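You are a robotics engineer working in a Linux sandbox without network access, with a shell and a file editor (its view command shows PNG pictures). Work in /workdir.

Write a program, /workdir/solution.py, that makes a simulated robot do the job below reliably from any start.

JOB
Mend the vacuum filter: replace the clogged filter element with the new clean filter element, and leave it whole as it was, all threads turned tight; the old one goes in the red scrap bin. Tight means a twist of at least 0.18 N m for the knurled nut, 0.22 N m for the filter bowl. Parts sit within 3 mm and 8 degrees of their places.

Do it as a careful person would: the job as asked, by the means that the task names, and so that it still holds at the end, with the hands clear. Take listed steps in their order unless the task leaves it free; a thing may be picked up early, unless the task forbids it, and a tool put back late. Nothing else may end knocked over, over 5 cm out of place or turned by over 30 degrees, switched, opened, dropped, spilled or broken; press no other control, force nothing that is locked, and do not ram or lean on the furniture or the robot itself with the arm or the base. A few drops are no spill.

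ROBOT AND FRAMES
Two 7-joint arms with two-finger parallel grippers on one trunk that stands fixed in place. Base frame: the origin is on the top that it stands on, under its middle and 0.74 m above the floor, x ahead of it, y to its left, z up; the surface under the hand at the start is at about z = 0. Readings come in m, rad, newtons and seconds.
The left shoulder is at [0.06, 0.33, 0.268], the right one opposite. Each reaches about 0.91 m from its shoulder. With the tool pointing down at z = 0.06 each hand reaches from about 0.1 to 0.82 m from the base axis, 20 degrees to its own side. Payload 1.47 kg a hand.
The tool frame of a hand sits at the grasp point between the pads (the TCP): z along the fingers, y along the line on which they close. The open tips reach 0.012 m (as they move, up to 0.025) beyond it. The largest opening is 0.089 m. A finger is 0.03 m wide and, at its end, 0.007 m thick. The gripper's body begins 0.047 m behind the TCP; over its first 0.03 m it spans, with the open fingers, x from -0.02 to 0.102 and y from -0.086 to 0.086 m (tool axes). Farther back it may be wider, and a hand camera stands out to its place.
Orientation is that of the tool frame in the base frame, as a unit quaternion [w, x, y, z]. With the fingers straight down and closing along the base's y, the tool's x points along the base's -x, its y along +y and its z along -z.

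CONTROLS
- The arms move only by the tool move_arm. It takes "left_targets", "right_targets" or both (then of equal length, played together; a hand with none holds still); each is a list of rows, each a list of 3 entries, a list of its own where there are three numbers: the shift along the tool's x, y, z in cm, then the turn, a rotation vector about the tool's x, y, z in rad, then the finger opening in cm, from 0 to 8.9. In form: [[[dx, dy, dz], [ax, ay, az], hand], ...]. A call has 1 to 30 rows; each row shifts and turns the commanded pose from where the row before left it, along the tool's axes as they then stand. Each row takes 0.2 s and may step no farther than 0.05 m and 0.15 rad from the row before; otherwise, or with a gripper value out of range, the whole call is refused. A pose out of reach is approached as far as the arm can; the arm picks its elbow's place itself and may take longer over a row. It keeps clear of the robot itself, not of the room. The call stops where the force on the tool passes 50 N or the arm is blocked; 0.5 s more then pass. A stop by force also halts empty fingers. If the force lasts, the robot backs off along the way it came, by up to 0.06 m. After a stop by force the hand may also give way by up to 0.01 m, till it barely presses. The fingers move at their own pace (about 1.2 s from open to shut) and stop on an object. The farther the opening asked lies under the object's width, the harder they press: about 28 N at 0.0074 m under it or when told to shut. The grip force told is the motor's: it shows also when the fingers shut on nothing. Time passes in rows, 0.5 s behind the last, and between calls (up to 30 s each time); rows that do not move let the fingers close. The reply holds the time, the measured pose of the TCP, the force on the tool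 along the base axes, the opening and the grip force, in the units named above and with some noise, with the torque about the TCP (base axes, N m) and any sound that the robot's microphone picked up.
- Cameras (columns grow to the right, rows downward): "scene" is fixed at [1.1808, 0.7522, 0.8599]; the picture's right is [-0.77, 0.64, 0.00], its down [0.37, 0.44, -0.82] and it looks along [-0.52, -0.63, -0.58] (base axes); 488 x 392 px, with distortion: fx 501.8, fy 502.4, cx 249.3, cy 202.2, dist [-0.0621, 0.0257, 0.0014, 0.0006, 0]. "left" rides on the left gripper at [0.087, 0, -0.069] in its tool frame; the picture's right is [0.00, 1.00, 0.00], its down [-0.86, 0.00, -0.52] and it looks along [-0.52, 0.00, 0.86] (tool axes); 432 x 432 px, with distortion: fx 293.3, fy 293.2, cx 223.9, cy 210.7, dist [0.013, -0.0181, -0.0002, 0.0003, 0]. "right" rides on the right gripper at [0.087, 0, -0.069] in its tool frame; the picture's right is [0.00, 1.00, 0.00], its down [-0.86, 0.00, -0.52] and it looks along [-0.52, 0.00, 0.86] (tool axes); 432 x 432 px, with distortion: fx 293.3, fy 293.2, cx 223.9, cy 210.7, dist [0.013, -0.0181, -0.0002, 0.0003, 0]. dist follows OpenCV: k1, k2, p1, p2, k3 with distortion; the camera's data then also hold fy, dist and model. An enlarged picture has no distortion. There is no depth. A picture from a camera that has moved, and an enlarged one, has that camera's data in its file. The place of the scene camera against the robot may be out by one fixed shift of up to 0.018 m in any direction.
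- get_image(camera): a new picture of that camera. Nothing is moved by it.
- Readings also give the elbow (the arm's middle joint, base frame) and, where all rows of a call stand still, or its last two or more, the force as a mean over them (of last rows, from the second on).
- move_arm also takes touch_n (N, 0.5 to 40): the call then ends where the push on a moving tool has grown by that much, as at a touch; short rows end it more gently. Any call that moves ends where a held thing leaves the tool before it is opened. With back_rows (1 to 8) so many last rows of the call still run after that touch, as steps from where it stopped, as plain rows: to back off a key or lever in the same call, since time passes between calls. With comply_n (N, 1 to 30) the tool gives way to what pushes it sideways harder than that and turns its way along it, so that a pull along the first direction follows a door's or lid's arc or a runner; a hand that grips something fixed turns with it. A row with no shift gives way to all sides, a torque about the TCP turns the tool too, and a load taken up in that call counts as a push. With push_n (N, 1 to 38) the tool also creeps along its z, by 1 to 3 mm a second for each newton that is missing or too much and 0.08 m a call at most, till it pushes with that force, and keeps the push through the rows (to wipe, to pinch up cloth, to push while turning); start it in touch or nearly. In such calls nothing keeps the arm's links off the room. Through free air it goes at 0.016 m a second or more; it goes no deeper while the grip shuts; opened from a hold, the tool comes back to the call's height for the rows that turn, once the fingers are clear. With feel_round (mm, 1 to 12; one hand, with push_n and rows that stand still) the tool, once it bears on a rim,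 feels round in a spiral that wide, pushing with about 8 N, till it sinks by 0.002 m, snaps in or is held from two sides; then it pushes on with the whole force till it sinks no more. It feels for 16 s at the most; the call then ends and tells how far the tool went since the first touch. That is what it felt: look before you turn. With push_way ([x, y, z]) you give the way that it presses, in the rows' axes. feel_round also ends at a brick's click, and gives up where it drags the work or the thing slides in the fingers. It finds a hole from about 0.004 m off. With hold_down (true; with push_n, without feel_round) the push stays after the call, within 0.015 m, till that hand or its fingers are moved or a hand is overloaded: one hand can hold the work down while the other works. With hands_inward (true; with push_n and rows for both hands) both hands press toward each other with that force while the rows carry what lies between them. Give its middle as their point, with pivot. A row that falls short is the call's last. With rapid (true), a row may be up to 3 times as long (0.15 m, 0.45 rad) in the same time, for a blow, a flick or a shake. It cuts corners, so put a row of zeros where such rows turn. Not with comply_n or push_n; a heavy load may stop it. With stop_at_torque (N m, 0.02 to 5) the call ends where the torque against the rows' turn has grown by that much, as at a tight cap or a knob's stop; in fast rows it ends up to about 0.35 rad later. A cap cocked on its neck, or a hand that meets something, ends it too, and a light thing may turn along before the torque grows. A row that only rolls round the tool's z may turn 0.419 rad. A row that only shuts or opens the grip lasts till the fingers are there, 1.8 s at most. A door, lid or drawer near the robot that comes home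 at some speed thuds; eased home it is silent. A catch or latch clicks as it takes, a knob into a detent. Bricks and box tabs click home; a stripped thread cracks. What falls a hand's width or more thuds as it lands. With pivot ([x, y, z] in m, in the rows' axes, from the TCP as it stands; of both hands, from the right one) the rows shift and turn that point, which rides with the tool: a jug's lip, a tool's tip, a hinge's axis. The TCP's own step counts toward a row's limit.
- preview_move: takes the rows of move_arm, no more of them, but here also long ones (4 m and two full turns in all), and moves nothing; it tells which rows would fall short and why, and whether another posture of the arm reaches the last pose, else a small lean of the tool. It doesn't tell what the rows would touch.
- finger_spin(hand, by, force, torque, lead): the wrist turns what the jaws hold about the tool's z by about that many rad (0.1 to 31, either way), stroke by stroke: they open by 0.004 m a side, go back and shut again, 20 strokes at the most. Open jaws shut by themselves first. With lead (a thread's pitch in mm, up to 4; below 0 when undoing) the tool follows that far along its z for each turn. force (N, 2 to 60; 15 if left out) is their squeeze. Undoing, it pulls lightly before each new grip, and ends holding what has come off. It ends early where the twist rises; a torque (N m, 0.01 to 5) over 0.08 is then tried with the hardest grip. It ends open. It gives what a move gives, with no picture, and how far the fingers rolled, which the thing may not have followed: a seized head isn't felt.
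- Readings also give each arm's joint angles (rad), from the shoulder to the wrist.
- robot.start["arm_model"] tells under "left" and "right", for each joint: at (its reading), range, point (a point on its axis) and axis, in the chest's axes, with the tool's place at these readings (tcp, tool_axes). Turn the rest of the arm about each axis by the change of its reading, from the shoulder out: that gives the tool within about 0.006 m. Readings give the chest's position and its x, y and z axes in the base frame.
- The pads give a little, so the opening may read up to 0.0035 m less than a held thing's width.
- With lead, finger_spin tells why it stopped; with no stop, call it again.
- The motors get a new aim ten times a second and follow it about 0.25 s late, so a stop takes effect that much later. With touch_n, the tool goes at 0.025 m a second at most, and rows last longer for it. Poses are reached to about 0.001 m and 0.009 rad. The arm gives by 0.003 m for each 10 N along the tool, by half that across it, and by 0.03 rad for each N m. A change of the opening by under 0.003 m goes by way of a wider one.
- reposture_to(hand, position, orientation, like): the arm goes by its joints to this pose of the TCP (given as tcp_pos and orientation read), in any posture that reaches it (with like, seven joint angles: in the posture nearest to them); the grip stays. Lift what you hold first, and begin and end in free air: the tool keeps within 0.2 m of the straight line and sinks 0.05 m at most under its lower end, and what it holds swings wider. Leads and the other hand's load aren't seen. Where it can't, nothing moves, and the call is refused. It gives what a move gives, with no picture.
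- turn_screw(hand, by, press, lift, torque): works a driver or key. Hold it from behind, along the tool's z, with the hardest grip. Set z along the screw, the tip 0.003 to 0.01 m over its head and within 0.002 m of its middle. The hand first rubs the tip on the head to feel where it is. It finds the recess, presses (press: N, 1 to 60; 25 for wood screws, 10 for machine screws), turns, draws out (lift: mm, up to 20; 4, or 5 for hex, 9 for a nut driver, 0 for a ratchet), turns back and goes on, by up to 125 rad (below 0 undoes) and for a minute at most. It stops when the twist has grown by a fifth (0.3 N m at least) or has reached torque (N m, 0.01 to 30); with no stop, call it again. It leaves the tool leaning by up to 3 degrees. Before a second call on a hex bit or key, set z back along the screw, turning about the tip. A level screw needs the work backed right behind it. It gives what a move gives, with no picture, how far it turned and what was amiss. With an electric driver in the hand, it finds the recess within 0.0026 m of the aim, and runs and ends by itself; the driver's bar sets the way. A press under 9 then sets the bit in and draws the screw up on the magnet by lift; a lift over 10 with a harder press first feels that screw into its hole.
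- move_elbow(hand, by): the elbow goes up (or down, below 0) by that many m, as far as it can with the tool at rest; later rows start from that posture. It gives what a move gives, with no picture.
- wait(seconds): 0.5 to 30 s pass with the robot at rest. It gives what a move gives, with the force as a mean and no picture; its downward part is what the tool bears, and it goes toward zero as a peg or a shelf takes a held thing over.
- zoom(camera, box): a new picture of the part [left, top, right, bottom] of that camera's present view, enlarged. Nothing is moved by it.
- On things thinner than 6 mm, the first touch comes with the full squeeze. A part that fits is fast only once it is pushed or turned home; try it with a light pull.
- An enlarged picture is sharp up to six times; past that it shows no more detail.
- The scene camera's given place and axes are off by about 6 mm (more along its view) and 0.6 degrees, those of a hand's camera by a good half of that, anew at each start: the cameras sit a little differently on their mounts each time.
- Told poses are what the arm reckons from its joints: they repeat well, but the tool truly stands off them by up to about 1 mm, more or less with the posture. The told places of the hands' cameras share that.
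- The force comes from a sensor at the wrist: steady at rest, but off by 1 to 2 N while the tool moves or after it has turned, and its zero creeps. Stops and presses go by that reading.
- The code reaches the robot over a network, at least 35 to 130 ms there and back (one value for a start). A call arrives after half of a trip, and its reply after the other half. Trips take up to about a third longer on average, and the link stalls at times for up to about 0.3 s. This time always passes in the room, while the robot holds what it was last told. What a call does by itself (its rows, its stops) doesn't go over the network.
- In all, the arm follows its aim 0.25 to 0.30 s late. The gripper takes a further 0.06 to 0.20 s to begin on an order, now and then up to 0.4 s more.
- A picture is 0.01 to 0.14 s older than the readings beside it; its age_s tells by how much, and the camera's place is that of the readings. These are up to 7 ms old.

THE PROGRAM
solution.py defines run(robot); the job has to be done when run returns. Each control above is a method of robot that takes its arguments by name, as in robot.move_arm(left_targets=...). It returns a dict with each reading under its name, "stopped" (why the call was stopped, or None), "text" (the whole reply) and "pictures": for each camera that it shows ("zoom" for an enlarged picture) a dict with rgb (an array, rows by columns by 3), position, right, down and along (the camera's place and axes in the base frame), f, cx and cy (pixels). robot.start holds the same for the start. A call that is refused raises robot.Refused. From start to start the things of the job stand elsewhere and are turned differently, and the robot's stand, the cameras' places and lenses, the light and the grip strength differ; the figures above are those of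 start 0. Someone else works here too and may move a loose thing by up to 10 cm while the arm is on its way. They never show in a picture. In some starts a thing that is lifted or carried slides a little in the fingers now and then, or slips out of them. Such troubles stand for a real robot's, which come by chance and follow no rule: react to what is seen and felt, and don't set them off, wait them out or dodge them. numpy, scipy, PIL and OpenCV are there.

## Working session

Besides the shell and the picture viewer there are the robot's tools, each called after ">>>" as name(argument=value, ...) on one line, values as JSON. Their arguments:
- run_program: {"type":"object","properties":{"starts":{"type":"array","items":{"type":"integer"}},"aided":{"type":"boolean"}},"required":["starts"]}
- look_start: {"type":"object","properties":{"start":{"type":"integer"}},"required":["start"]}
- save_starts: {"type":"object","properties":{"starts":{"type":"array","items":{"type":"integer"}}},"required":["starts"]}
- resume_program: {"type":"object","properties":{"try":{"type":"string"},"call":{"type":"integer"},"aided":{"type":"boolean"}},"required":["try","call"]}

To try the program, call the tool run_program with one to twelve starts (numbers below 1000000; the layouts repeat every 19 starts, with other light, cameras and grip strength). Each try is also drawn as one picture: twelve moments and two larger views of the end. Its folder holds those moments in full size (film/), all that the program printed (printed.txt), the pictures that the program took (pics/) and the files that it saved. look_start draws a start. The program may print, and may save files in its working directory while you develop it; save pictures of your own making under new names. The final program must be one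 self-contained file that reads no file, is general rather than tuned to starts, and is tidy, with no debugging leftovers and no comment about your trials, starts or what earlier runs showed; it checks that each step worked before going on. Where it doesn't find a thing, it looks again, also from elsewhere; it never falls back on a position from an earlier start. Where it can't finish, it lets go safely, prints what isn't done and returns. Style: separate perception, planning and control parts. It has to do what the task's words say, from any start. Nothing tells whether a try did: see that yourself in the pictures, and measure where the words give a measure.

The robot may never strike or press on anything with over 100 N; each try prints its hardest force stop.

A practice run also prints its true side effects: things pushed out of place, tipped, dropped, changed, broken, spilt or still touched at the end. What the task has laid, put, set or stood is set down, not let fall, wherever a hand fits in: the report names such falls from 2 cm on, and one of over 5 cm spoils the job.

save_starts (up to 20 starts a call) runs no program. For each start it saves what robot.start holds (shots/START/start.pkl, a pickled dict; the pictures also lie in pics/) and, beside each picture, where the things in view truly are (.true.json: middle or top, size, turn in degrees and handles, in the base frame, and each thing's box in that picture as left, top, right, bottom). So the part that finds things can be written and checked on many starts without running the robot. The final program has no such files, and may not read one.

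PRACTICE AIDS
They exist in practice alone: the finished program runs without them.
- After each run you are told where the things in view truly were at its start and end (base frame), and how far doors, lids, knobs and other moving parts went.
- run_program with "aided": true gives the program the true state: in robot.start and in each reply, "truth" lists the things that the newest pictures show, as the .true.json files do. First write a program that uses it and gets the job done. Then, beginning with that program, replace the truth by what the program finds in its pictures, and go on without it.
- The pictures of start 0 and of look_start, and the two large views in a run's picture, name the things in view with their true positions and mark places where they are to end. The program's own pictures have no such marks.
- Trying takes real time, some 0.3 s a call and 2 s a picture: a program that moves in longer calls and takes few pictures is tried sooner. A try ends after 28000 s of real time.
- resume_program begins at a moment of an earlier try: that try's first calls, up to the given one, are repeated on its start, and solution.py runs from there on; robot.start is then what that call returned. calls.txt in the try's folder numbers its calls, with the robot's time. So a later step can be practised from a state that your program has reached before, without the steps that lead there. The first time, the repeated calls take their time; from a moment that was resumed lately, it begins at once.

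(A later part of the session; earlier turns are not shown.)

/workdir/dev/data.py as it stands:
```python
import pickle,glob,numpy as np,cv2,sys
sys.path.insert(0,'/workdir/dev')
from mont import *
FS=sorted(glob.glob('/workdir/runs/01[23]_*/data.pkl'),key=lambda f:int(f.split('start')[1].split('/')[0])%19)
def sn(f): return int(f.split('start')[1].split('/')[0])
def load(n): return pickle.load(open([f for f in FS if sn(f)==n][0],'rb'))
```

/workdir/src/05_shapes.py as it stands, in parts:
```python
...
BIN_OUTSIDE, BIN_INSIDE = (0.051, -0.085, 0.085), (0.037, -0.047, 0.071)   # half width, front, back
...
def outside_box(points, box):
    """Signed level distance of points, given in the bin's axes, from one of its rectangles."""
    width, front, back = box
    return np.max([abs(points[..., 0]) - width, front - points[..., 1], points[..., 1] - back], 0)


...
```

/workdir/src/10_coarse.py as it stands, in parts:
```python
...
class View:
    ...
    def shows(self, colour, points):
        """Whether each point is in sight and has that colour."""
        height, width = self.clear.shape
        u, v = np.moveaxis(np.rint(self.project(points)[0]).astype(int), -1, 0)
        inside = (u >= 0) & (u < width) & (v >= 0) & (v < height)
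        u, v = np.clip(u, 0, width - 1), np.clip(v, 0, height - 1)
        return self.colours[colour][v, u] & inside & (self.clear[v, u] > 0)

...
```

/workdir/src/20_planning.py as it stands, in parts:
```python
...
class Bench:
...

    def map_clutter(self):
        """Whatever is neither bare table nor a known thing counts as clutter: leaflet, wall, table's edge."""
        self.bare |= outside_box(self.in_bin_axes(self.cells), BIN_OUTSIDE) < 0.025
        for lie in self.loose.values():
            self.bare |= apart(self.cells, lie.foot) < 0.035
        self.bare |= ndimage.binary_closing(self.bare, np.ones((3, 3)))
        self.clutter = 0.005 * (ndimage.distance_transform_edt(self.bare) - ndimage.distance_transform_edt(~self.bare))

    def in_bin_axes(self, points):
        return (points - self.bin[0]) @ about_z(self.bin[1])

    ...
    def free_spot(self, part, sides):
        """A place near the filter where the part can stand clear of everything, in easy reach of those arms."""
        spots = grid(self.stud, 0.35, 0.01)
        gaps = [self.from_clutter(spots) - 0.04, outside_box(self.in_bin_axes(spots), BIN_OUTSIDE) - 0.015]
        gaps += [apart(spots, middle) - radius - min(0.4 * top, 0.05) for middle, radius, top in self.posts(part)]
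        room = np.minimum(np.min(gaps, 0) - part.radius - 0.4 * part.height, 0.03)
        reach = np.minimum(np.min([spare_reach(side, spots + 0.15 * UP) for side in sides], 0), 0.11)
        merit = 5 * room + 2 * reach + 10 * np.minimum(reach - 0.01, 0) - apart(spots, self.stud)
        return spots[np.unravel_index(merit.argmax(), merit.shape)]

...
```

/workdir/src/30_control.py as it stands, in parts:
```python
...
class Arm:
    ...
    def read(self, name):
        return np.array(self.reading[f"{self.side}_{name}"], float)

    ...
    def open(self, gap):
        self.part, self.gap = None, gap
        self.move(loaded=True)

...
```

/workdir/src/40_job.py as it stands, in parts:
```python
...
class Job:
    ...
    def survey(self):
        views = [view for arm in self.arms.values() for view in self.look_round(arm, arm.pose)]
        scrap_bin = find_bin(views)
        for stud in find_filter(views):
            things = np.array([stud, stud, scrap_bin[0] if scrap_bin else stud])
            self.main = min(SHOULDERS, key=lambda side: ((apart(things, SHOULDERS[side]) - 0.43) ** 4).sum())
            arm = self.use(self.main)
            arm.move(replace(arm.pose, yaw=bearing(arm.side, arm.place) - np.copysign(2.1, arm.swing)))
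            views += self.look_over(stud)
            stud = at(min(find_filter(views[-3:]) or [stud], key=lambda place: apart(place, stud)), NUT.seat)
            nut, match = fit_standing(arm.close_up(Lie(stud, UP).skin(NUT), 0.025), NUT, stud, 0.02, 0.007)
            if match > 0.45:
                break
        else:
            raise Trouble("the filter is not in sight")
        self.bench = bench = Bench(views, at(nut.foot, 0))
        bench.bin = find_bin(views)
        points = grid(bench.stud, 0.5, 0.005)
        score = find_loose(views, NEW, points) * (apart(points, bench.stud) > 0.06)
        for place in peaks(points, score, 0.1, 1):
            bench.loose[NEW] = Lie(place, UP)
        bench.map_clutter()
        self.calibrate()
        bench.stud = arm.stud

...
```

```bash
        self.drop_in_bin()

    def install(self, part):
        self.pick_up(part, sorted(SHOULDERS, key=lambda side: side != self.main))
        self.put_on()
        if part.pitch:
            self.screw_down(part)
        self.arm.open(passing_gap(part))
        self.withdraw()
        if abs(self.see_fitted(part).foot[2] - part.seat) > 0.002:
            raise Trouble(f"the {part.name} is not down on its seat")


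def run(robot):
    job = Job(robot)
    for name, step in job.steps():
        step()
E
cat > dev/wrap.py <<'E'


# ---- development logging
import time as _time, traceback as _tb, pickle as _pk
np.set_printoptions(precision=4,suppress=True,linewidth=220)
_log=open('log.txt','w')
def _p(*a): print(*a,file=_log,flush=True)
def _fmt(x):
    if isinstance(x,Lie): return f'Lie{np.round(x.foot*1e3,1)}{np.round(x.axis,2)}'
    if isinstance(x,Pose): return f'Pose{np.round(x.pos*1e3,1)},{x.yaw:.2f},{x.tilt:.2f}'
    if isinstance(x,Part): return x.name
    if isinstance(x,(list,tuple)): return '['+','.join(_fmt(i) for i in x[:4])+']'
    if isinstance(x,(float,np.floating)): return f'{x:.4f}'
    if isinstance(x,np.ndarray): return str(x) if x.size<7 else 'arr'
    return str(x) if isinstance(x,(str,int,bool,np.bool_,type(None))) else '.'
def _trace(owner,name,enter=False):
    f=owner[name] if isinstance(owner,dict) else getattr(owner,name)
    def g(*a,**k):
        if enter: _p('>>',name,_fmt(a[1:]))
        t=_time.process_time()
        try: r=f(*a,**k)
        except Exception as e:
            _p('!!',name,repr(e)); raise
        if not enter or r is not None: _p('  =',name,_fmt(a[1:2]),_fmt(r),f'{_time.process_time()-t:.1f}s')
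        if name=='take': _p('  = grip',_fmt(a[0].grip))
        if name=='calibrate': _p('  = stud',a[0].arm.stud,a[0].arm.eye_shift)
        return r
    if isinstance(owner,dict): owner[name]=g
    else: setattr(owner,name,g)
for _n in list(globals()):
    if _n.startswith('fit_') or _n in('find_filter','find_bin'): _trace(globals(),_n)
for _n in('free_spot','scrap_plans'): _trace(Bench,_n)
_trace(Arm,'take',True)
for _n,_f in list(vars(Job).items()):
    if callable(_f) and _n not in('__init__','steps','way_to','over','grip_pose','middle_yaw','see_fitted','see_held','see_loose','withdraw','look_round','look_over'): _trace(Job,_n,True)
class _Proxy:
    def __init__(s,r): s._r=r; s.Refused=r.Refused; s.start={k:v for k,v in r.start.items() if k!='truth'}; s._n=0; s._T={}
    def __getattr__(s,name):
        def f(**k):
            s._n+=1; r=getattr(s._r,name)(**k)
            side=k.get('hand') or ('left' if 'left_targets' in k else 'right')
            o={a:b for a,b in k.items() if 'targets' not in a}
            if name=='preview_move':
                if 'every row is in reach' not in r: _p('   ',s._n,'preview',r['text'][:200].replace('\n',' '))
            elif side+'_tcp_pos' in r:
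                g=lambda n:r[side+'_'+n]
                ex={a[:14]:(b[:150] if isinstance(b,str) else b) for a,b in r.items() if not a.startswith(('left','right','chest','stopped in')) and a not in('text','pictures','truth','time_s') and b is not None}
                if 'stopped' in ex: ex['stopped']=ex['stopped'].replace('stopped in row ','').split('; the commanded')[0].replace('the force on the tool changed by as much as was asked','touch').replace('the torque grew by the amount asked','torque')
                _p('   ',s._n,r['time_s'],side[0],name[:11],len(k.get(side+'_targets',[])),o or '',np.round(np.array(g('tcp_pos'))*1e3,1),'F',g('wrist_force'),'Tz',g('torque')[2],'gap',g('finger_gap'),g('finger_force'),'q',np.round(g('joint angles'),1),ex or '')
            else: _p('   ',s._n,name,o)
            for t in r.get('truth',[]):
                if 'centre' in t:
                    v=(t['centre'],t['tilt'])
                    if s._T.get(t['name'])!=v: _p('        T',t['name'],t['centre'],'tilt',t['tilt'],'yaw',t['yaw'],t['foot_top_z'])
                    s._T[t['name']]=v
            return {a:b for a,b in r.items() if a!='truth'}
        return f
_run=run
def run(robot):
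    try: _run(_Proxy(robot))
    except Exception:
        _p(_tb.format_exc()); print(_tb.format_exc()[-300:])
E
cat > dev/build.sh <<'E'
#!/bin/bash
cd /workdir; cat src/*.py > solution.py; for f in "$@"; do cat dev/$f.py >> solution.py; done; python3 -m py_compile solution.py && wc -l solution.py
E
chmod +x dev/build.sh; dev/build.sh wrap
cat > dev/t8.py <<'E'
from data import *
import time
exec(''.join(open(f).read() for f in sorted(glob.glob('/workdir/src/*.py'))))
np.set_printoptions(precision=3,suppress=True)
def V(x): return View(x['pic'],0,finger_corners(float(x['gap']))@x['R'].T+x['p'])
if __name__=='__main__':
  ims=[]
  for f in FS:
    d=pickle.load(open(f,'rb')); D=d['D']
    T={t['name']:t for x in D[::-1] for t in x['truth'] if 'centre' in t}
    vs=[V(D[i]) for i in (0,2,4,5,7,9,10,11,13)]
    F=at(T['filter bowl']['centre'],0); b=Bench(vs,F); b.bin=find_bin(vs)
    P=grid(F,.5,.005); S=find_loose(vs,NEW,P)*(apart(P,F)>.06); c=peaks(P,S,0,3)
    sc=lambda p:round(float(S[apart(P,p)<1e-6][0]),2)
    b.loose[NEW]=Lie(c[0],UP); b.map_clutter()
    things=np.array([F,F,b.bin[0]]); main=min(SHOULDERS, key=lambda side: ((apart(things, SHOULDERS[side]) - 0.43) ** 4).sum())
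    for p in (BOWL,NUT,CAP): b.fitted.remove(p); b.loose[p]=Lie(b.free_spot(p,[main]),UP)
    t=time.time(); pl=b.scrap_plans()
    print(sn(f),f"E err {apart(c[0],T['clean filter element']['centre'])*1e3:.0f} {[sc(p) for p in c]}",main,[(round(float(m),4),s,t) for m,s,t in pl],f'{time.time()-t:.1f}s')
    P=grid((.4,0),.6,.005); im=np.dstack([np.clip(b.clearance(P+.005*UP)*2000+60,0,255)*(b.clearance(P+.005*UP)>0)]*3).astype(np.uint8)
    for p,col in((BOWL,(0,255,255)),(NUT,(255,200,0)),(CAP,(0,0,255)),(NEW,(255,0,255))): im[apart(P,b.loose[p].foot)<p.radius]=col
    im=im[::-1,::-1].copy(); cv2.putText(im,str(sn(f))+main,(2,12),0,.4,(0,255,0)); ims.append(im)
  save('/workdir/dev/m.png',mont(ims,7))
E
cd dev; python3 t8.py
```

```text
1200 solution.py
19 E err 1 [0.57, 0.28, 0.26] left [(0.0165, 'left', 0.0), (0.0106, 'right', 0.35)] 2.2s
20 E err 8 [0.55, 0.32, 0.28] right [(0.0154, 'right', 0.2), (0.0114, 'left', 0.35)] 1.7s
21 E err 4 [0.52, 0.34, 0.33] left [(0.0168, 'left', 0.0), (0.0069, 'right', 0.5)] 2.0s
22 E err 4 [0.51, 0.4, 0.4] right [(0.0171, 'right', 0.0), (0.017, 'left', 0.0)] 2.9s
4 E err 1 [0.59, 0.39, 0.38] right [(0.0172, 'right', 0.0), (0.0168, 'left', 0.0)] 3.0s
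24 E err 4 [0.62, 0.37, 0.33] right [(0.0172, 'left', 0.0), (0.0169, 'right', 0.0)] 2.7s
25 E err 5 [0.61, 0.3, 0.28] right [(0.0051, 'right', 0.5), (-0.0017, 'left', 0.5)] 0.7s
26 E err 3 [0.49, 0.32, 0.31] right [(0.0093, 'right', 0.2), (-0.0124, 'left', 0.0)] 2.5s
27 E err 4 [0.59, 0.38, 0.37] right [(0.0171, 'right', 0.0), (0.0171, 'left', 0.0)] 3.3s
28 E err 1 [0.6, 0.33, 0.33] left [(0.0172, 'right', 0.0), (0.0169, 'left', 0.0)] 3.0s
9 E err 6 [0.62, 0.32, 0.29] left [(0.0172, 'right', 0.0), (0.0169, 'left', 0.0)] 3.0s
29 E err 2 [0.54, 0.32, 0.31] right [(0.0171, 'left', 0.0), (0.017, 'right', 0.0)] 3.1s
30 E err 3 [0.58, 0.39, 0.32] left [(0.0173, 'left', 0.0), (0.0155, 'right', 0.2)] 2.6s
12 E err 3 [0.62, 0.36, 0.36] right [(0.017, 'right', 0.0), (0.0167, 'left', 0.0)] 3.0s
32 E err 2 [0.55, 0.3, 0.27] left [(0.0129, 'left', 0.35), (0.0082, 'right', 0.35)] 1.5s
14 E err 4 [0.62, 0.36, 0.36] right [(0.017, 'right', 0.0), (0.0169, 'left', 0.0)] 3.1s
15 E err 2 [0.62, 0.38, 0.36] right [(0.0174, 'left', 0.0), (0.0171, 'right', 0.0)] 3.3s
16 E err 2 [0.54, 0.3, 0.28] left [(0.0131, 'left', 0.2), (0.0091, 'right', 0.5)] 1.7s
35 E err 3 [0.54, 0.3, 0.28] left [(0.0129, 'left', 0.2), (0.0091, 'right', 0.5)] 1.6s
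17 E err 3 [0.64, 0.39, 0.33] left [(0.0169, 'left', 0.0), (0.0169, 'right', 0.0)] 3.2s
37 E err 3 [0.54, 0.29, 0.27] left [(0.0004, 'left', 0.7), (-0.0121, 'right', 0.8)] 0.4s
```

View /workdir/dev/m.png

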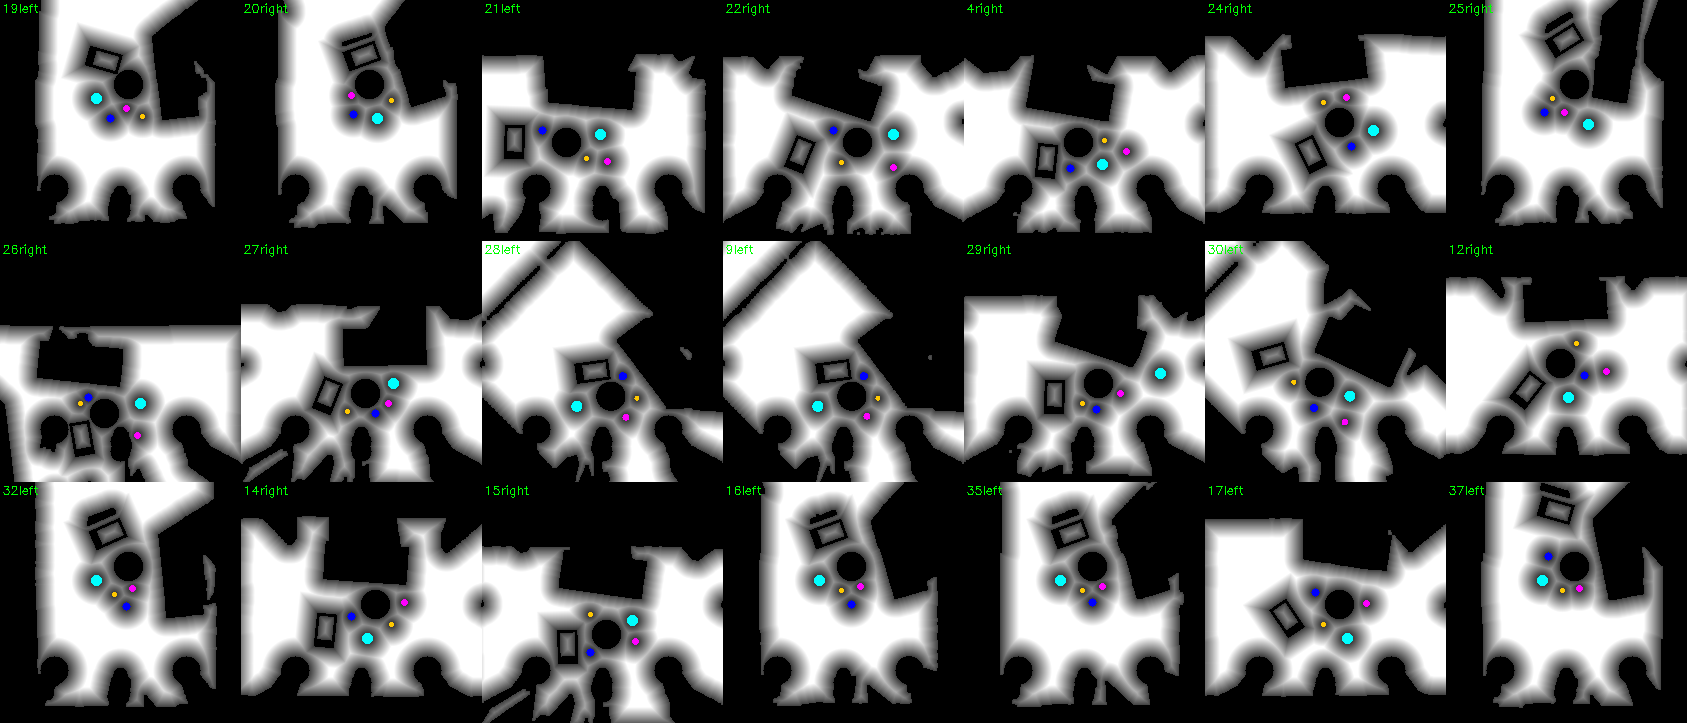

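```bash
cd /workdir; python3 - <<'E'
s=open('src/20_planning.py').read()
s=s.replace("""    def map_clutter(self):
        \"\"\"Whatever is neither bare table nor a known thing counts as clutter: leaflet, wall, table's edge.\"\"\"
        self.bare |= outside_box(self.in_bin_axes(self.cells), BIN_OUTSIDE) < 0.025
""","""    def map_clutter(self, views):
        \"\"\"Whatever is neither bare table nor a known thing counts as clutter: leaflet, wall, table's edge.\"\"\"
        from_bin = outside_box(self.in_bin_axes(self.cells), BIN_OUTSIDE)
        self.bare |= (from_bin < 0.02) | (from_bin < 0.1) & np.any([view.shows("red", self.cells) for view in views], 0)
""")
s=s.replace("- 0.4 * part.height, 0.03)","- 0.3 * part.height, 0.042)").replace("np.ones((3, 3)))\n        self.clutter","np.ones((4, 4)))\n        self.clutter")
open('src/20_planning.py','w').write(s)
s=open('src/40_job.py').read()
s=s.replace("bench.map_clutter()","bench.map_clutter(views)")
open('src/40_job.py','w').write(s)
E
sed -i 's/b.map_clutter()/b.map_clutter(vs)/' dev/t8.py; wc -l src/*; dev/build.sh wrap
```

```text
   49 src/00_head.py
  127 src/05_shapes.py
  133 src/10_coarse.py
  127 src/12_fine.py
  153 src/20_planning.py
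  182 src/30_control.py
  368 src/40_job.py
 1139 total
1201 solution.py
```

>>> run_program(starts=[12], aided=true)

```text
start 12: the program ran to its end; ended at 10 s after 11 calls; force stops 0; side effects: none; picture: runs/015_start12/film.png
truly, at the start (base frame, m): clean filter element middle [0.351, -0.197, 0.028], turned 36.0 degrees; baffle cap middle [0.39, 0.03, 0.1], turned -90.0 degrees; knurled nut middle [0.39, 0.03, 0.114], turned -90.0 degrees; filter bowl middle [0.39, 0.03, 0.088], turned -90.0 degrees; clogged filter element middle [0.39, 0.03, 0.07], turned -90.0 degrees; red scrap bin top [0.263, 0.193, 0.003], turned -128.0 degrees; red scrap bin middle [0.253, 0.201, 0.038], turned -128.0 degrees; leaflet middle [0.698, 0.007, 0.133], turned -87.0 degrees
truly, at the end (base frame, m): clean filter element middle [0.351, -0.197, 0.028], turned 36.0 degrees; baffle cap middle [0.39, 0.03, 0.1], turned -90.0 degrees; knurled nut middle [0.39, 0.03, 0.114], turned -90.0 degrees; filter bowl middle [0.39, 0.03, 0.088], turned -90.0 degrees; clogged filter element middle [0.39, 0.03, 0.07], turned -90.0 degrees; red scrap bin top [0.263, 0.193, 0.003], turned -128.0 degrees; red scrap bin middle [0.253, 0.201, 0.038], turned -128.0 degrees; leaflet middle [0.698, 0.007, 0.133], turned -87.0 degrees
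me)(**k)
               ~~~~~~~~~~~~~~~~~~^^^^^
           ~~~~~~~~~~~~^^
Refused: row 1 steps farther than a row can; nothing moved
```

```bash
cd /workdir && ls && wc -l src/* && cat src/00_head.py src/05_shapes.py
```

```text
__pycache__
dev
pics
runs
shots
solution.py
src
start0
   49 src/00_head.py
  127 src/05_shapes.py
  133 src/10_coarse.py
  127 src/12_fine.py
  153 src/20_planning.py
  182 src/30_control.py
  368 src/40_job.py
 1139 total
"""Mend the vacuum filter: bowl, nut and cap off, elements changed, all put back and turned tight.

The file has four parts: the shapes of things, perception, planning and control.
Lengths are in metres and angles in radians, in the base frame unless said otherwise.
"""
from dataclasses import dataclass, replace
from functools import cached_property
from itertools import product

import cv2
import numpy as np
from scipy import ndimage
from scipy.spatial.transform import Rotation

UP = np.array([0.0, 0.0, 1.0])


def at(point, z):
    """The point at height z over or under the given one."""
    return np.array([point[0], point[1], z], float)


def unit(v):
    return v / np.maximum(np.linalg.norm(v, axis=-1, keepdims=True), 1e-12)


def heading(angle):
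    return np.stack([np.cos(angle), np.sin(angle), np.zeros_like(angle)], -1)


def about_z(angle):
    return Rotation.from_rotvec(angle * UP).as_matrix()


def wrapped(angle):
    return (angle + np.pi) % (2 * np.pi) - np.pi


def apart(a, b):
    """Level distance between points."""
    return np.linalg.norm(np.asarray(a)[..., :2] - np.asarray(b)[..., :2], axis=-1)


def grid(centre, reach, step):
    """A square of points on the table, indexed by x, then y."""
    ticks = np.arange(-round(reach / step), round(reach / step) + 1) * step
    x, y = np.meshgrid(centre[0] + ticks, centre[1] + ticks, indexing="ij")
    return np.stack([x, y, np.zeros_like(x)], -1)


# ======================================================================== shapes

@dataclass(frozen=True)
class Part:
    """A round part of the filter. Heights on it count from its foot."""
    name: str
    colour: str
    radius: float
    height: float
    seat: float         # height of its foot over the table when it is fitted
    hold: float         # height on it for the middle of the pads
    rings: tuple        # circular edges: radius, height, side that shows all of it (0: both), is it an outer one
    faces: tuple        # circles on which its colour shows: radius, height
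    pitch: float = 0.0
    travel: float = 0.0  # length of its thread
    tight: float = 0.0   # least twist in N m


BOWL = Part("filter bowl", "drab", 0.0278, 0.092, 0.042, 0.07,
            rings=((0.0278, 0.0, 0, True), (0.0278, 0.0159, 0, True),
                   (0.0261, 0.0908, 0, True), (0.0239, 0.0853, 0, False)),
            faces=((0.02, 0.005), (0.02, 0.05), (0.02, 0.09)), pitch=0.002, travel=0.006, tight=0.22)
NUT = Part("knurled nut", "gold", 0.0126, 0.016, 0.106, 0.0135,
           rings=((0.012, 0.016, 1, True), (0.0126, 0.015, 1, True), (0.0126, 0.0048, -1, True),
                  (0.0042, 0.016, 1, False), (0.0035, 0.015, 1, False), (0.004, 0.0, -1, False)),
           faces=((0.007, 0.016), (0.011, 0.016)), pitch=0.001, travel=0.0055, tight=0.18)
CAP = Part("baffle cap", "blue", 0.02035, 0.012, 0.094, 0.0135,
           rings=((0.02035, 0.011, 1, True), (0.02035, 0.0, -1, True), (0.0043, 0.012, 1, False),
                  (0.0178, 0.0, -1, False), (0.0035, 0.004, -1, False)),
           faces=((0.009, 0.012), (0.018, 0.012)))
NEW = Part("clean element", "drab", 0.01705, 0.056, 0.042, 0.045,
           rings=((0.01705, 0.056, 1, True), (0.01705, 0.0, -1, True),
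                  (0.0077, 0.056, 1, False), (0.0077, 0.0, -1, False)),
           faces=((0.01, 0.056), (0.015, 0.056)))
OLD = replace(NEW, name="clogged element")

STUD_TOP = 0.113
BIN_RIM, BIN_FLOOR = 0.075, 0.003
BIN_OUTSIDE, BIN_INSIDE = (0.051, -0.085, 0.085), (0.037, -0.047, 0.071)   # half width, front, back
BIN_OUTLINES = {0.0: (0.041, -0.047, 0.075), 0.04: (0.046, -0.083, 0.079), 0.073: (0.05, -0.05, 0.084)}

SHOULDERS = {"left": np.array([0.06, 0.33, 0.268]), "right": np.array([0.06, -0.33, 0.268])}
WIDE_OPEN = 0.089
PAD, TIP = 0.013, 0.025     # middle of the pads and end of the fingers, beyond the TCP


def outside_box(points, box):
    """Signed level distance of points, given in the bin's axes, from one of its rectangles."""
    width, front, back = box
    return np.max([abs(points[..., 0]) - width, front - points[..., 1], points[..., 1] - back], 0)


def hand_balls(gap):
    """Balls (x, y, z, radius) in the tool frame that fill the hand."""
    balls = [(0.08, 0, -0.078, 0.03), (0.04, 0, -0.085, 0.025), (0, 0, -0.07, 0.024),
             (0, 0, -0.12, 0.048), (-0.01, 0, -0.18, 0.055), (0, 0, -0.26, 0.07)]
    for side in (1, -1):
        balls += [(x, side * (gap / 2 + out), z, 0.007)
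                  for x in (-0.009, 0.009) for out, z in ((0.002, 0.018), (0.005, 0.003), (0.009, -0.012))]
        balls += [(0, side * (gap / 2 + 0.012), -0.035, 0.017), (0, side * (gap / 2 + 0.024), -0.067, 0.02)]
    return np.array(balls)


def finger_corners(gap):
    """Corners, in the tool frame, of a hull round each finger."""
    sides = ((gap / 2 - 0.005, TIP), (gap / 2 + 0.014, TIP), (gap / 2 - 0.005, -0.03), (gap / 2 + 0.055, -0.03))
    return np.array([[(x, side * y, z) for x in (-0.021, 0.021) for y, z in sides] for side in (1, -1)])


@dataclass(frozen=True, eq=False)
class Lie:
    """How a part lies: its foot, and the direction from there to its top."""
    foot: np.ndarray
    axis: np.ndarray

    def point(self, height):
        return self.foot + height * self.axis

    def circle(self, count):
        """Unit vectors round the axis."""
        u = unit(np.cross(self.axis, np.eye(3)[np.argmin(abs(self.axis))]))
        angle = np.arange(count)[:, None] * 2 * np.pi / count
        return np.cos(angle) * u + np.sin(angle) * np.cross(self.axis, u)

    def skin(self, part):
        """Points on the part's mantle."""
        return np.concatenate([self.point(h) + part.radius * self.circle(12) for h in np.linspace(0, part.height, 3)])


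@dataclass(frozen=True, eq=False)
class Pose:
    """A pose of the tool: its camera is on the side given by yaw, and tilt swings the fingers that way."""
    pos: np.ndarray
    yaw: float
    tilt: float = 0.0

    @cached_property
    def axes(self):
        x = np.cos(self.tilt) * heading(self.yaw) + np.sin(self.tilt) * UP
        z = np.sin(self.tilt) * heading(self.yaw) - np.cos(self.tilt) * UP
        return np.column_stack([x, np.cross(z, x), z])

    def at(self, z):
        return replace(self, pos=at(self.pos, z))

    def moved(self, shift):
        return replace(self, pos=self.pos + shift)

    def screwed(self, centre, angle, rise):
        """Turned anticlockwise about the upright line through the centre, and raised."""
        return Pose(centre + about_z(angle) @ (self.pos - centre) + rise * UP, self.yaw + angle, self.tilt)

    def steps_to(self, other, step=0.04):
        """Poses along the way to the other one, each within one row of the last."""
        turn = abs(other.yaw - self.yaw) + abs(other.tilt - self.tilt)
        rolls = self.tilt == other.tilt == 0
        count = int(np.ceil(max(np.linalg.norm(other.pos - self.pos) / step, turn / (0.416 if rolls else 0.14), 1)))
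        return [Pose(self.pos + s * (other.pos - self.pos), self.yaw + s * (other.yaw - self.yaw),
                     self.tilt + s * (other.tilt - self.tilt)) for s in np.arange(1, count + 1) / count]


def pose_with(tool_point, place, yaw, tilt=0.0):
    """The pose that brings a point of the tool frame to a place."""
    pose = Pose(place, yaw, tilt)
    return pose.moved(-pose.axes @ tool_point)
```

```bash
cd /workdir && cat src/10_coarse.py src/12_fine.py
```

```text
# ======================================================================== perception

class View:
    """A picture with its camera, and its pixels sorted by colour against the wooden table."""

    def __init__(self, picture, shift=0.0, hidden=()):
        self.rgb = np.asarray(picture["rgb"])
        self.eye = np.array(picture["position"]) + shift
        self.axes = np.array([picture[k] for k in ("right", "down", "along")], float)
        self.focal = np.array([picture["f"], picture.get("fy", picture["f"])])
        self.middle = np.array([picture["cx"], picture["cy"]])
        self.dist = picture.get("dist")
        self.clear = np.ones(self.rgb.shape[:2], np.uint8)
        for corners in hidden:
            cv2.fillConvexPoly(self.clear, cv2.convexHull(self.project(corners)[0].astype(np.int32)), 0)

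    def project(self, points):
        """Pixels and depths of points."""
        local = (points - self.eye) @ self.axes.T
        depth = np.maximum(local[..., 2], 1e-3)
        flat = local[..., :2] / depth[..., None]
        if self.dist is not None:
            r2 = np.minimum((flat ** 2).sum(-1, keepdims=True), 1.3)
            flat = flat * (1 + self.dist[0] * r2 + self.dist[1] * r2 ** 2)
        return flat * self.focal + self.middle, depth

    def shows(self, colour, points):
        """Whether each point is in sight and has that colour."""
        height, width = self.clear.shape
        u, v = np.moveaxis(np.rint(self.project(points)[0]).astype(int), -1, 0)
        inside = (u >= 0) & (u < width) & (v >= 0) & (v < height)
        u, v = np.clip(u, 0, width - 1), np.clip(v, 0, height - 1)
        return self.colours[colour][v, u] & inside & (self.clear[v, u] > 0)

    @cached_property
    def colours(self):
        rgb = cv2.GaussianBlur(self.rgb.astype(np.float32), (0, 0), 0.8)
        r, g, b = np.moveaxis(np.log(rgb + 12), -1, 0)
        warm = r - b
        yellow = 2 * g - r - b - 0.3 * (warm - 0.2)
        light = rgb.mean(-1)
        woody = (warm > 0.2) & (warm < 0.6) & (abs(yellow) < 0.07) & (light > 70)
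        wood_warm, wood_light = 0.35, 170.0
        if woody.mean() > 0.04:
            wood_warm, wood_light = np.median(warm[woody]), np.median(light[woody])
            yellow = yellow - np.median(yellow[woody])
        red = (yellow < -0.22) & (warm > 0)
        blue = (warm < wood_warm - 0.75) & (rgb[..., 2] > 0.5 * wood_light)
        dark = (light < 0.45 * wood_light) & ~red & ~blue
        wood = (warm > 0.65 * wood_warm - 0.02) & (warm < wood_warm + 0.35) & (abs(yellow + 0.02) < 0.08) & ~dark
        gold = (yellow > 0.08) & (warm > 0.45 * wood_warm) & (rgb[..., 0] > 0.45 * wood_light)
        return {"any": np.ones_like(red), "wood": wood, "red": red, "blue": blue, "dark": dark, "gold": gold,
                "drab": ~(wood | red | blue | gold)}

    def share(self, colour, points, radius):
        """How much of a square of that half width round each point has the colour."""
        pixels, depth = self.project(points)
        half = (radius * self.focal[0] / depth)[..., None]
        size = self.clear.shape[::-1]
        u0, v0 = np.moveaxis(np.clip(np.rint(pixels - half), 0, size).astype(int), -1, 0)
        u1, v1 = np.moveaxis(np.clip(np.rint(pixels + half) + 1, 0, size).astype(int), -1, 0)
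        hits, seen = (t[v1, u1] - t[v0, u1] - t[v1, u0] + t[v0, u0]
                      for t in (cv2.integral(self.colours[colour] * self.clear), cv2.integral(self.clear)))
        return hits / np.maximum(seen, 1)

    def spot(self, colour, points, radius):
        """How much each point looks like the middle of a lone spot of that colour and radius."""
        return self.share(colour, points, 0.7 * radius) - self.share(colour, points, 2.4 * radius)


def agreed(views, points, score):
    """The mean score over the views that show each point; few views count for less."""
    seen = [view.shows("any", points) for view in views]
    return sum(s * score(view) for s, view in zip(seen, views)) / (sum(seen) + 1.0)


def peaks(points, score, least, count):
    """The best separate maxima of a score."""
    found = []
    while len(found) < count and score.max() > least:
        found.append(points[np.unravel_index(score.argmax(), score.shape)])
        score = np.where(apart(points, found[-1]) < 0.03, least, score)
    return found


def bare_table(views, points):
    """Where some view sees wood on a grid of points."""
    return ndimage.binary_opening(np.any([view.shows("wood", points) for view in views], 0), np.ones((3, 3)))


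def find_filter(views):
    """Likely places of the filter: a gold nut on a blue cap over a dark body, with bare table around."""
    points = grid((0.35, 0.0), 0.7, 0.005)
    look = agreed(views, points + 0.11 * UP, lambda view: (
        view.spot("gold", points + (NUT.seat + NUT.height) * UP, NUT.radius)
        + view.share("blue", points + 0.1 * UP, 0.02) - view.share("blue", points + 0.1 * UP, 0.05)
        + 0.5 * view.share("dark", points + 0.035 * UP, 0.03)))
    bare = bare_table(views, points).astype(float)
    island = ndimage.uniform_filter(bare, 41) - 2 * ndimage.uniform_filter(bare, 11)
    return peaks(points, look * np.clip(island / 0.45, 0.3, 1), 0.12, 3)


def find_loose(views, part, points):
    """A score for the part standing or lying alone on the table at each point."""
    middles = points + max(part.height - part.radius, part.height / 2) * UP
    return agreed(views, middles, lambda view: view.spot(part.colour, middles, part.radius)
                  * np.minimum(1, 0.2 + 2 * view.share("wood", middles, 2.5 * part.radius)))


def find_bin(views):
    """Middle and yaw of the scrap bin, or None: its outlines lie on red, with no red just beyond."""
    points = grid((0.35, 0.0), 0.8, 0.01)
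    red = agreed(views, points, lambda view: view.spot("red", points + 0.035 * UP, 0.06)
                 * view.share("red", points + 0.005 * UP, 0.02))
    best, found = 0.17, None
    step, margin = 0.002, 55
    for rough in peaks(points, red, 0.08, 2):
        near = grid(rough, 0.17, step)
        layers = {z: agreed(views, near + z * UP, lambda view: 1.0 * view.shows("red", near + z * UP)
                            - view.shows("wood", near + z * UP)).astype(np.float32) for z in BIN_OUTLINES}
        for yaw in np.arange(0, 2 * np.pi, np.radians(4)):
            local = grid((0, 0), margin * step, step) @ about_z(yaw)
            fit = 0
            for z, outline in BIN_OUTLINES.items():
                outside = outside_box(local, outline)
                stencil = np.exp(-(outside / 0.008) ** 2) * np.where(outside < 0, 1.0, -0.6)
                stencil = (stencil / stencil[stencil > 0].sum()).astype(np.float32)
                fit = fit + cv2.matchTemplate(layers[z], stencil, cv2.TM_CCORR) / len(layers)
            i, j = np.unravel_index(fit.argmax(), fit.shape)
            if fit[i, j] > best:
                best, found = fit[i, j], (near[i + margin, j + margin], yaw)
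    return found


def part_edges(part, lie, eye):
    """Points on the part's visible edges, and the directions across them as the eye sees them."""
    points, tangents = [], []
    for radius, height, side, outer in part.rings:
        out = lie.circle(64 if outer else 32)
        ring = lie.point(height) + radius * out
        whole = side * ((eye - lie.point(height)) @ lie.axis) >= 0
        shown = whole | (outer & (((eye - ring) * out).sum(1) > 0))
        points.append(ring[shown])
        tangents.append(np.cross(lie.axis, out[shown]))
    toward = np.cross(np.cross(lie.axis, eye - lie.foot), lie.axis)
    cos = part.radius / np.linalg.norm(toward)
    if cos < 0.9:
        ends = [ring[1] for ring in part.rings if ring[3]]
        heights = np.arange(min(ends) + 0.002, max(ends) - 0.001, 0.003)[:, None]
        for sin in np.sqrt(1 - cos ** 2) * np.array([1, -1]):
            out = cos * unit(toward) + sin * np.cross(lie.axis, unit(toward))
            points.append(lie.point(heights) + part.radius * out)
            tangents.append(np.tile(lie.axis, (len(heights), 1)))
    points = np.concatenate(points)
    return points, unit(np.cross(np.concatenate(tangents), points - eye))


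class EdgeFit:
    """Fits the edges of a round part to an enlarged view."""

    def __init__(self, view, part, near):
        self.view, self.part = view, part
        self.pixel = float(view.project(near)[1]) / view.focal[0]
        rgb = view.rgb.astype(np.float32) / 130
        grey = rgb.mean(-1, keepdims=True)
        tones = grey + 2 * (rgb - grey)
        self.sharp = cv2.GaussianBlur(tones, (0, 0), 1.0)
        self.soft = cv2.GaussianBlur(tones, (0, 0), max(1.0, 0.0005 / self.pixel))

    def tones(self, image, points):
        pixels = self.view.project(points)[0].astype(np.float32)
        return cv2.remap(image, pixels, None, cv2.INTER_LINEAR, borderMode=cv2.BORDER_REPLICATE)

    def coloured(self, lie, shifts):
        faces = np.concatenate([lie.point(h) + r * lie.circle(16) for r, h in self.part.faces])
        return self.view.shows(self.part.colour, faces + shifts[:, None]).mean(1)

    def search(self, lie, shifts):
        """The lie, moved by the shift at which edges and colour agree best."""
        points, across = part_edges(self.part, lie, self.view.eye)
        moved = points + shifts[:, None]
        step = np.linalg.norm(self.tones(self.soft, moved + 0.0008 * across)
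                              - self.tones(self.soft, moved - 0.0008 * across), axis=-1)
        score = (step / (step + 0.2)).mean(1) + 0.25 * self.coloured(lie, shifts)
        return Lie(lie.foot + shifts[score.argmax()], lie.axis)

    def nearest_edges(self, points, across, reach):
        """For each point the offset of the likeliest edge within reach, and its strength from 0 to 1."""
        half = int(np.ceil(reach / self.pixel)) + 2
        ticks = np.arange(-half, half + 1) * self.pixel
        line = self.tones(self.sharp, points[:, None] + ticks[:, None] * across[:, None])
        step = np.linalg.norm(line[:, 2:] - line[:, :-2], axis=-1)
        before, here, after = step[:, :-2], step[:, 1:-1], step[:, 2:]
        crest = here * ((here >= before) & (here > after))
        best = np.arange(len(points)), (crest / (crest + 0.3) * np.exp(-(ticks[2:-2] / reach) ** 2)).argmax(1)
        between = 0.5 * (after - before)[best] / np.maximum((2 * here - before - after)[best], 1e-4)
        strength = crest[best] ** 2 / (crest[best] ** 2 + 0.06 ** 2)
        return ticks[2:-2][best[1]] + np.clip(between, -1, 1) * self.pixel, strength

    def refine(self, lie, expected, slack, frame=np.eye(3)):
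        """The fitted lie, and a match from 0 to 1.

        slack tells how far it may shift along, then turn about, the frame's axes from the expected lie.
        """
        top = self.part.height
        spring = np.kron(np.eye(2), frame.T) * (0.001 / np.array(slack))[:, None]
        for reach in (0.002, 0.0015, 0.0012, 0.001, 0.0008, 0.0008, 0.0008):
            points, across = part_edges(self.part, lie, self.view.eye)
            offset, strength = self.nearest_edges(points, across, reach)
            rows = np.hstack([across, np.cross(points - lie.point(top), across)])
            back = np.r_[expected.point(top) - lie.point(top), np.cross(lie.axis, expected.axis)]
            change = np.zeros(6)
            for _ in range(3):
                weight = np.sqrt(strength / (1 + ((offset - rows @ change) / (0.3 * reach)) ** 2))
                change = np.linalg.lstsq(np.vstack([rows * weight[:, None], spring]),
                                         np.r_[offset * weight, spring @ back], rcond=None)[0]
            axis = Rotation.from_rotvec(change[3:]).apply(lie.axis)
            lie = Lie(lie.point(top) + change[:3] - top * axis, axis)
        match = np.mean(strength * (abs(offset) < 0.0005))
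        return lie, match * (0.5 + 0.5 * self.coloured(lie, np.zeros((1, 3)))[0])


FIXED, FREE = 1e-5, 1.0


def fit_standing(view, part, foot, reach, unsure=0.0):
    """Lie and match of an upright part whose foot is within reach of the given one; its height may be unsure."""
    guess = Lie(foot, UP)
    fit = EdgeFit(view, part, guess.point(part.height))
    level = grid((0, 0), reach, 0.001).reshape(-1, 3)
    depths = np.unique([-unsure, 0, unsure])
    lie = fit.search(guess, np.concatenate([level + d * unit(foot - view.eye) for d in depths]))
    return fit.refine(lie, guess, [FREE, FREE, max(unsure, FIXED), FIXED, FIXED, FIXED])


def fit_on_stud(view, part, stud):
    """Lie and match of a part that sits at some height on the filter."""
    guess = Lie(at(stud, part.seat), UP)
    fit = EdgeFit(view, part, guess.point(part.height))
    shifts = np.array(list(product((-0.001, 0, 0.001), (-0.001, 0, 0.001), np.arange(-0.001, 0.016, 0.0007))))
    play = FIXED if part.pitch else 0.002
    return fit.refine(fit.search(guess, shifts), guess, [play, play, FREE, FIXED, FIXED, FIXED])


def fit_held(view, part, expected, tool_axes):
    """Lie and match of a part between the fingers, where it may have slid or swung."""
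    fit = EdgeFit(view, part, expected.point(part.height))
    ticks = np.arange(-0.012, 0.0121, 0.001)
    shifts = np.array([(x, 0, z) for x, z in product(ticks, ticks + 0.005)]) @ tool_axes.T
    best = fit.refine(fit.search(expected, shifts), expected, [0.003, 0.001, 0.003, FIXED, FIXED, FIXED], tool_axes)
    bar = best[1] + 0.05
    for swing in (0.0, -0.15, 0.15, -0.35, 0.35):
        axis = Rotation.from_rotvec(swing * tool_axes[:, 1]).apply(expected.axis)
        guess = fit.search(Lie(expected.point(part.hold) - part.hold * axis, axis), shifts)
        lie, match = fit.refine(guess, guess, [0.003, 0.001, 0.003, FIXED, FREE, FIXED], tool_axes)
        if match > bar and lie.axis @ expected.axis < np.cos(0.035):
            best, bar = (lie, match), match
    return best
```

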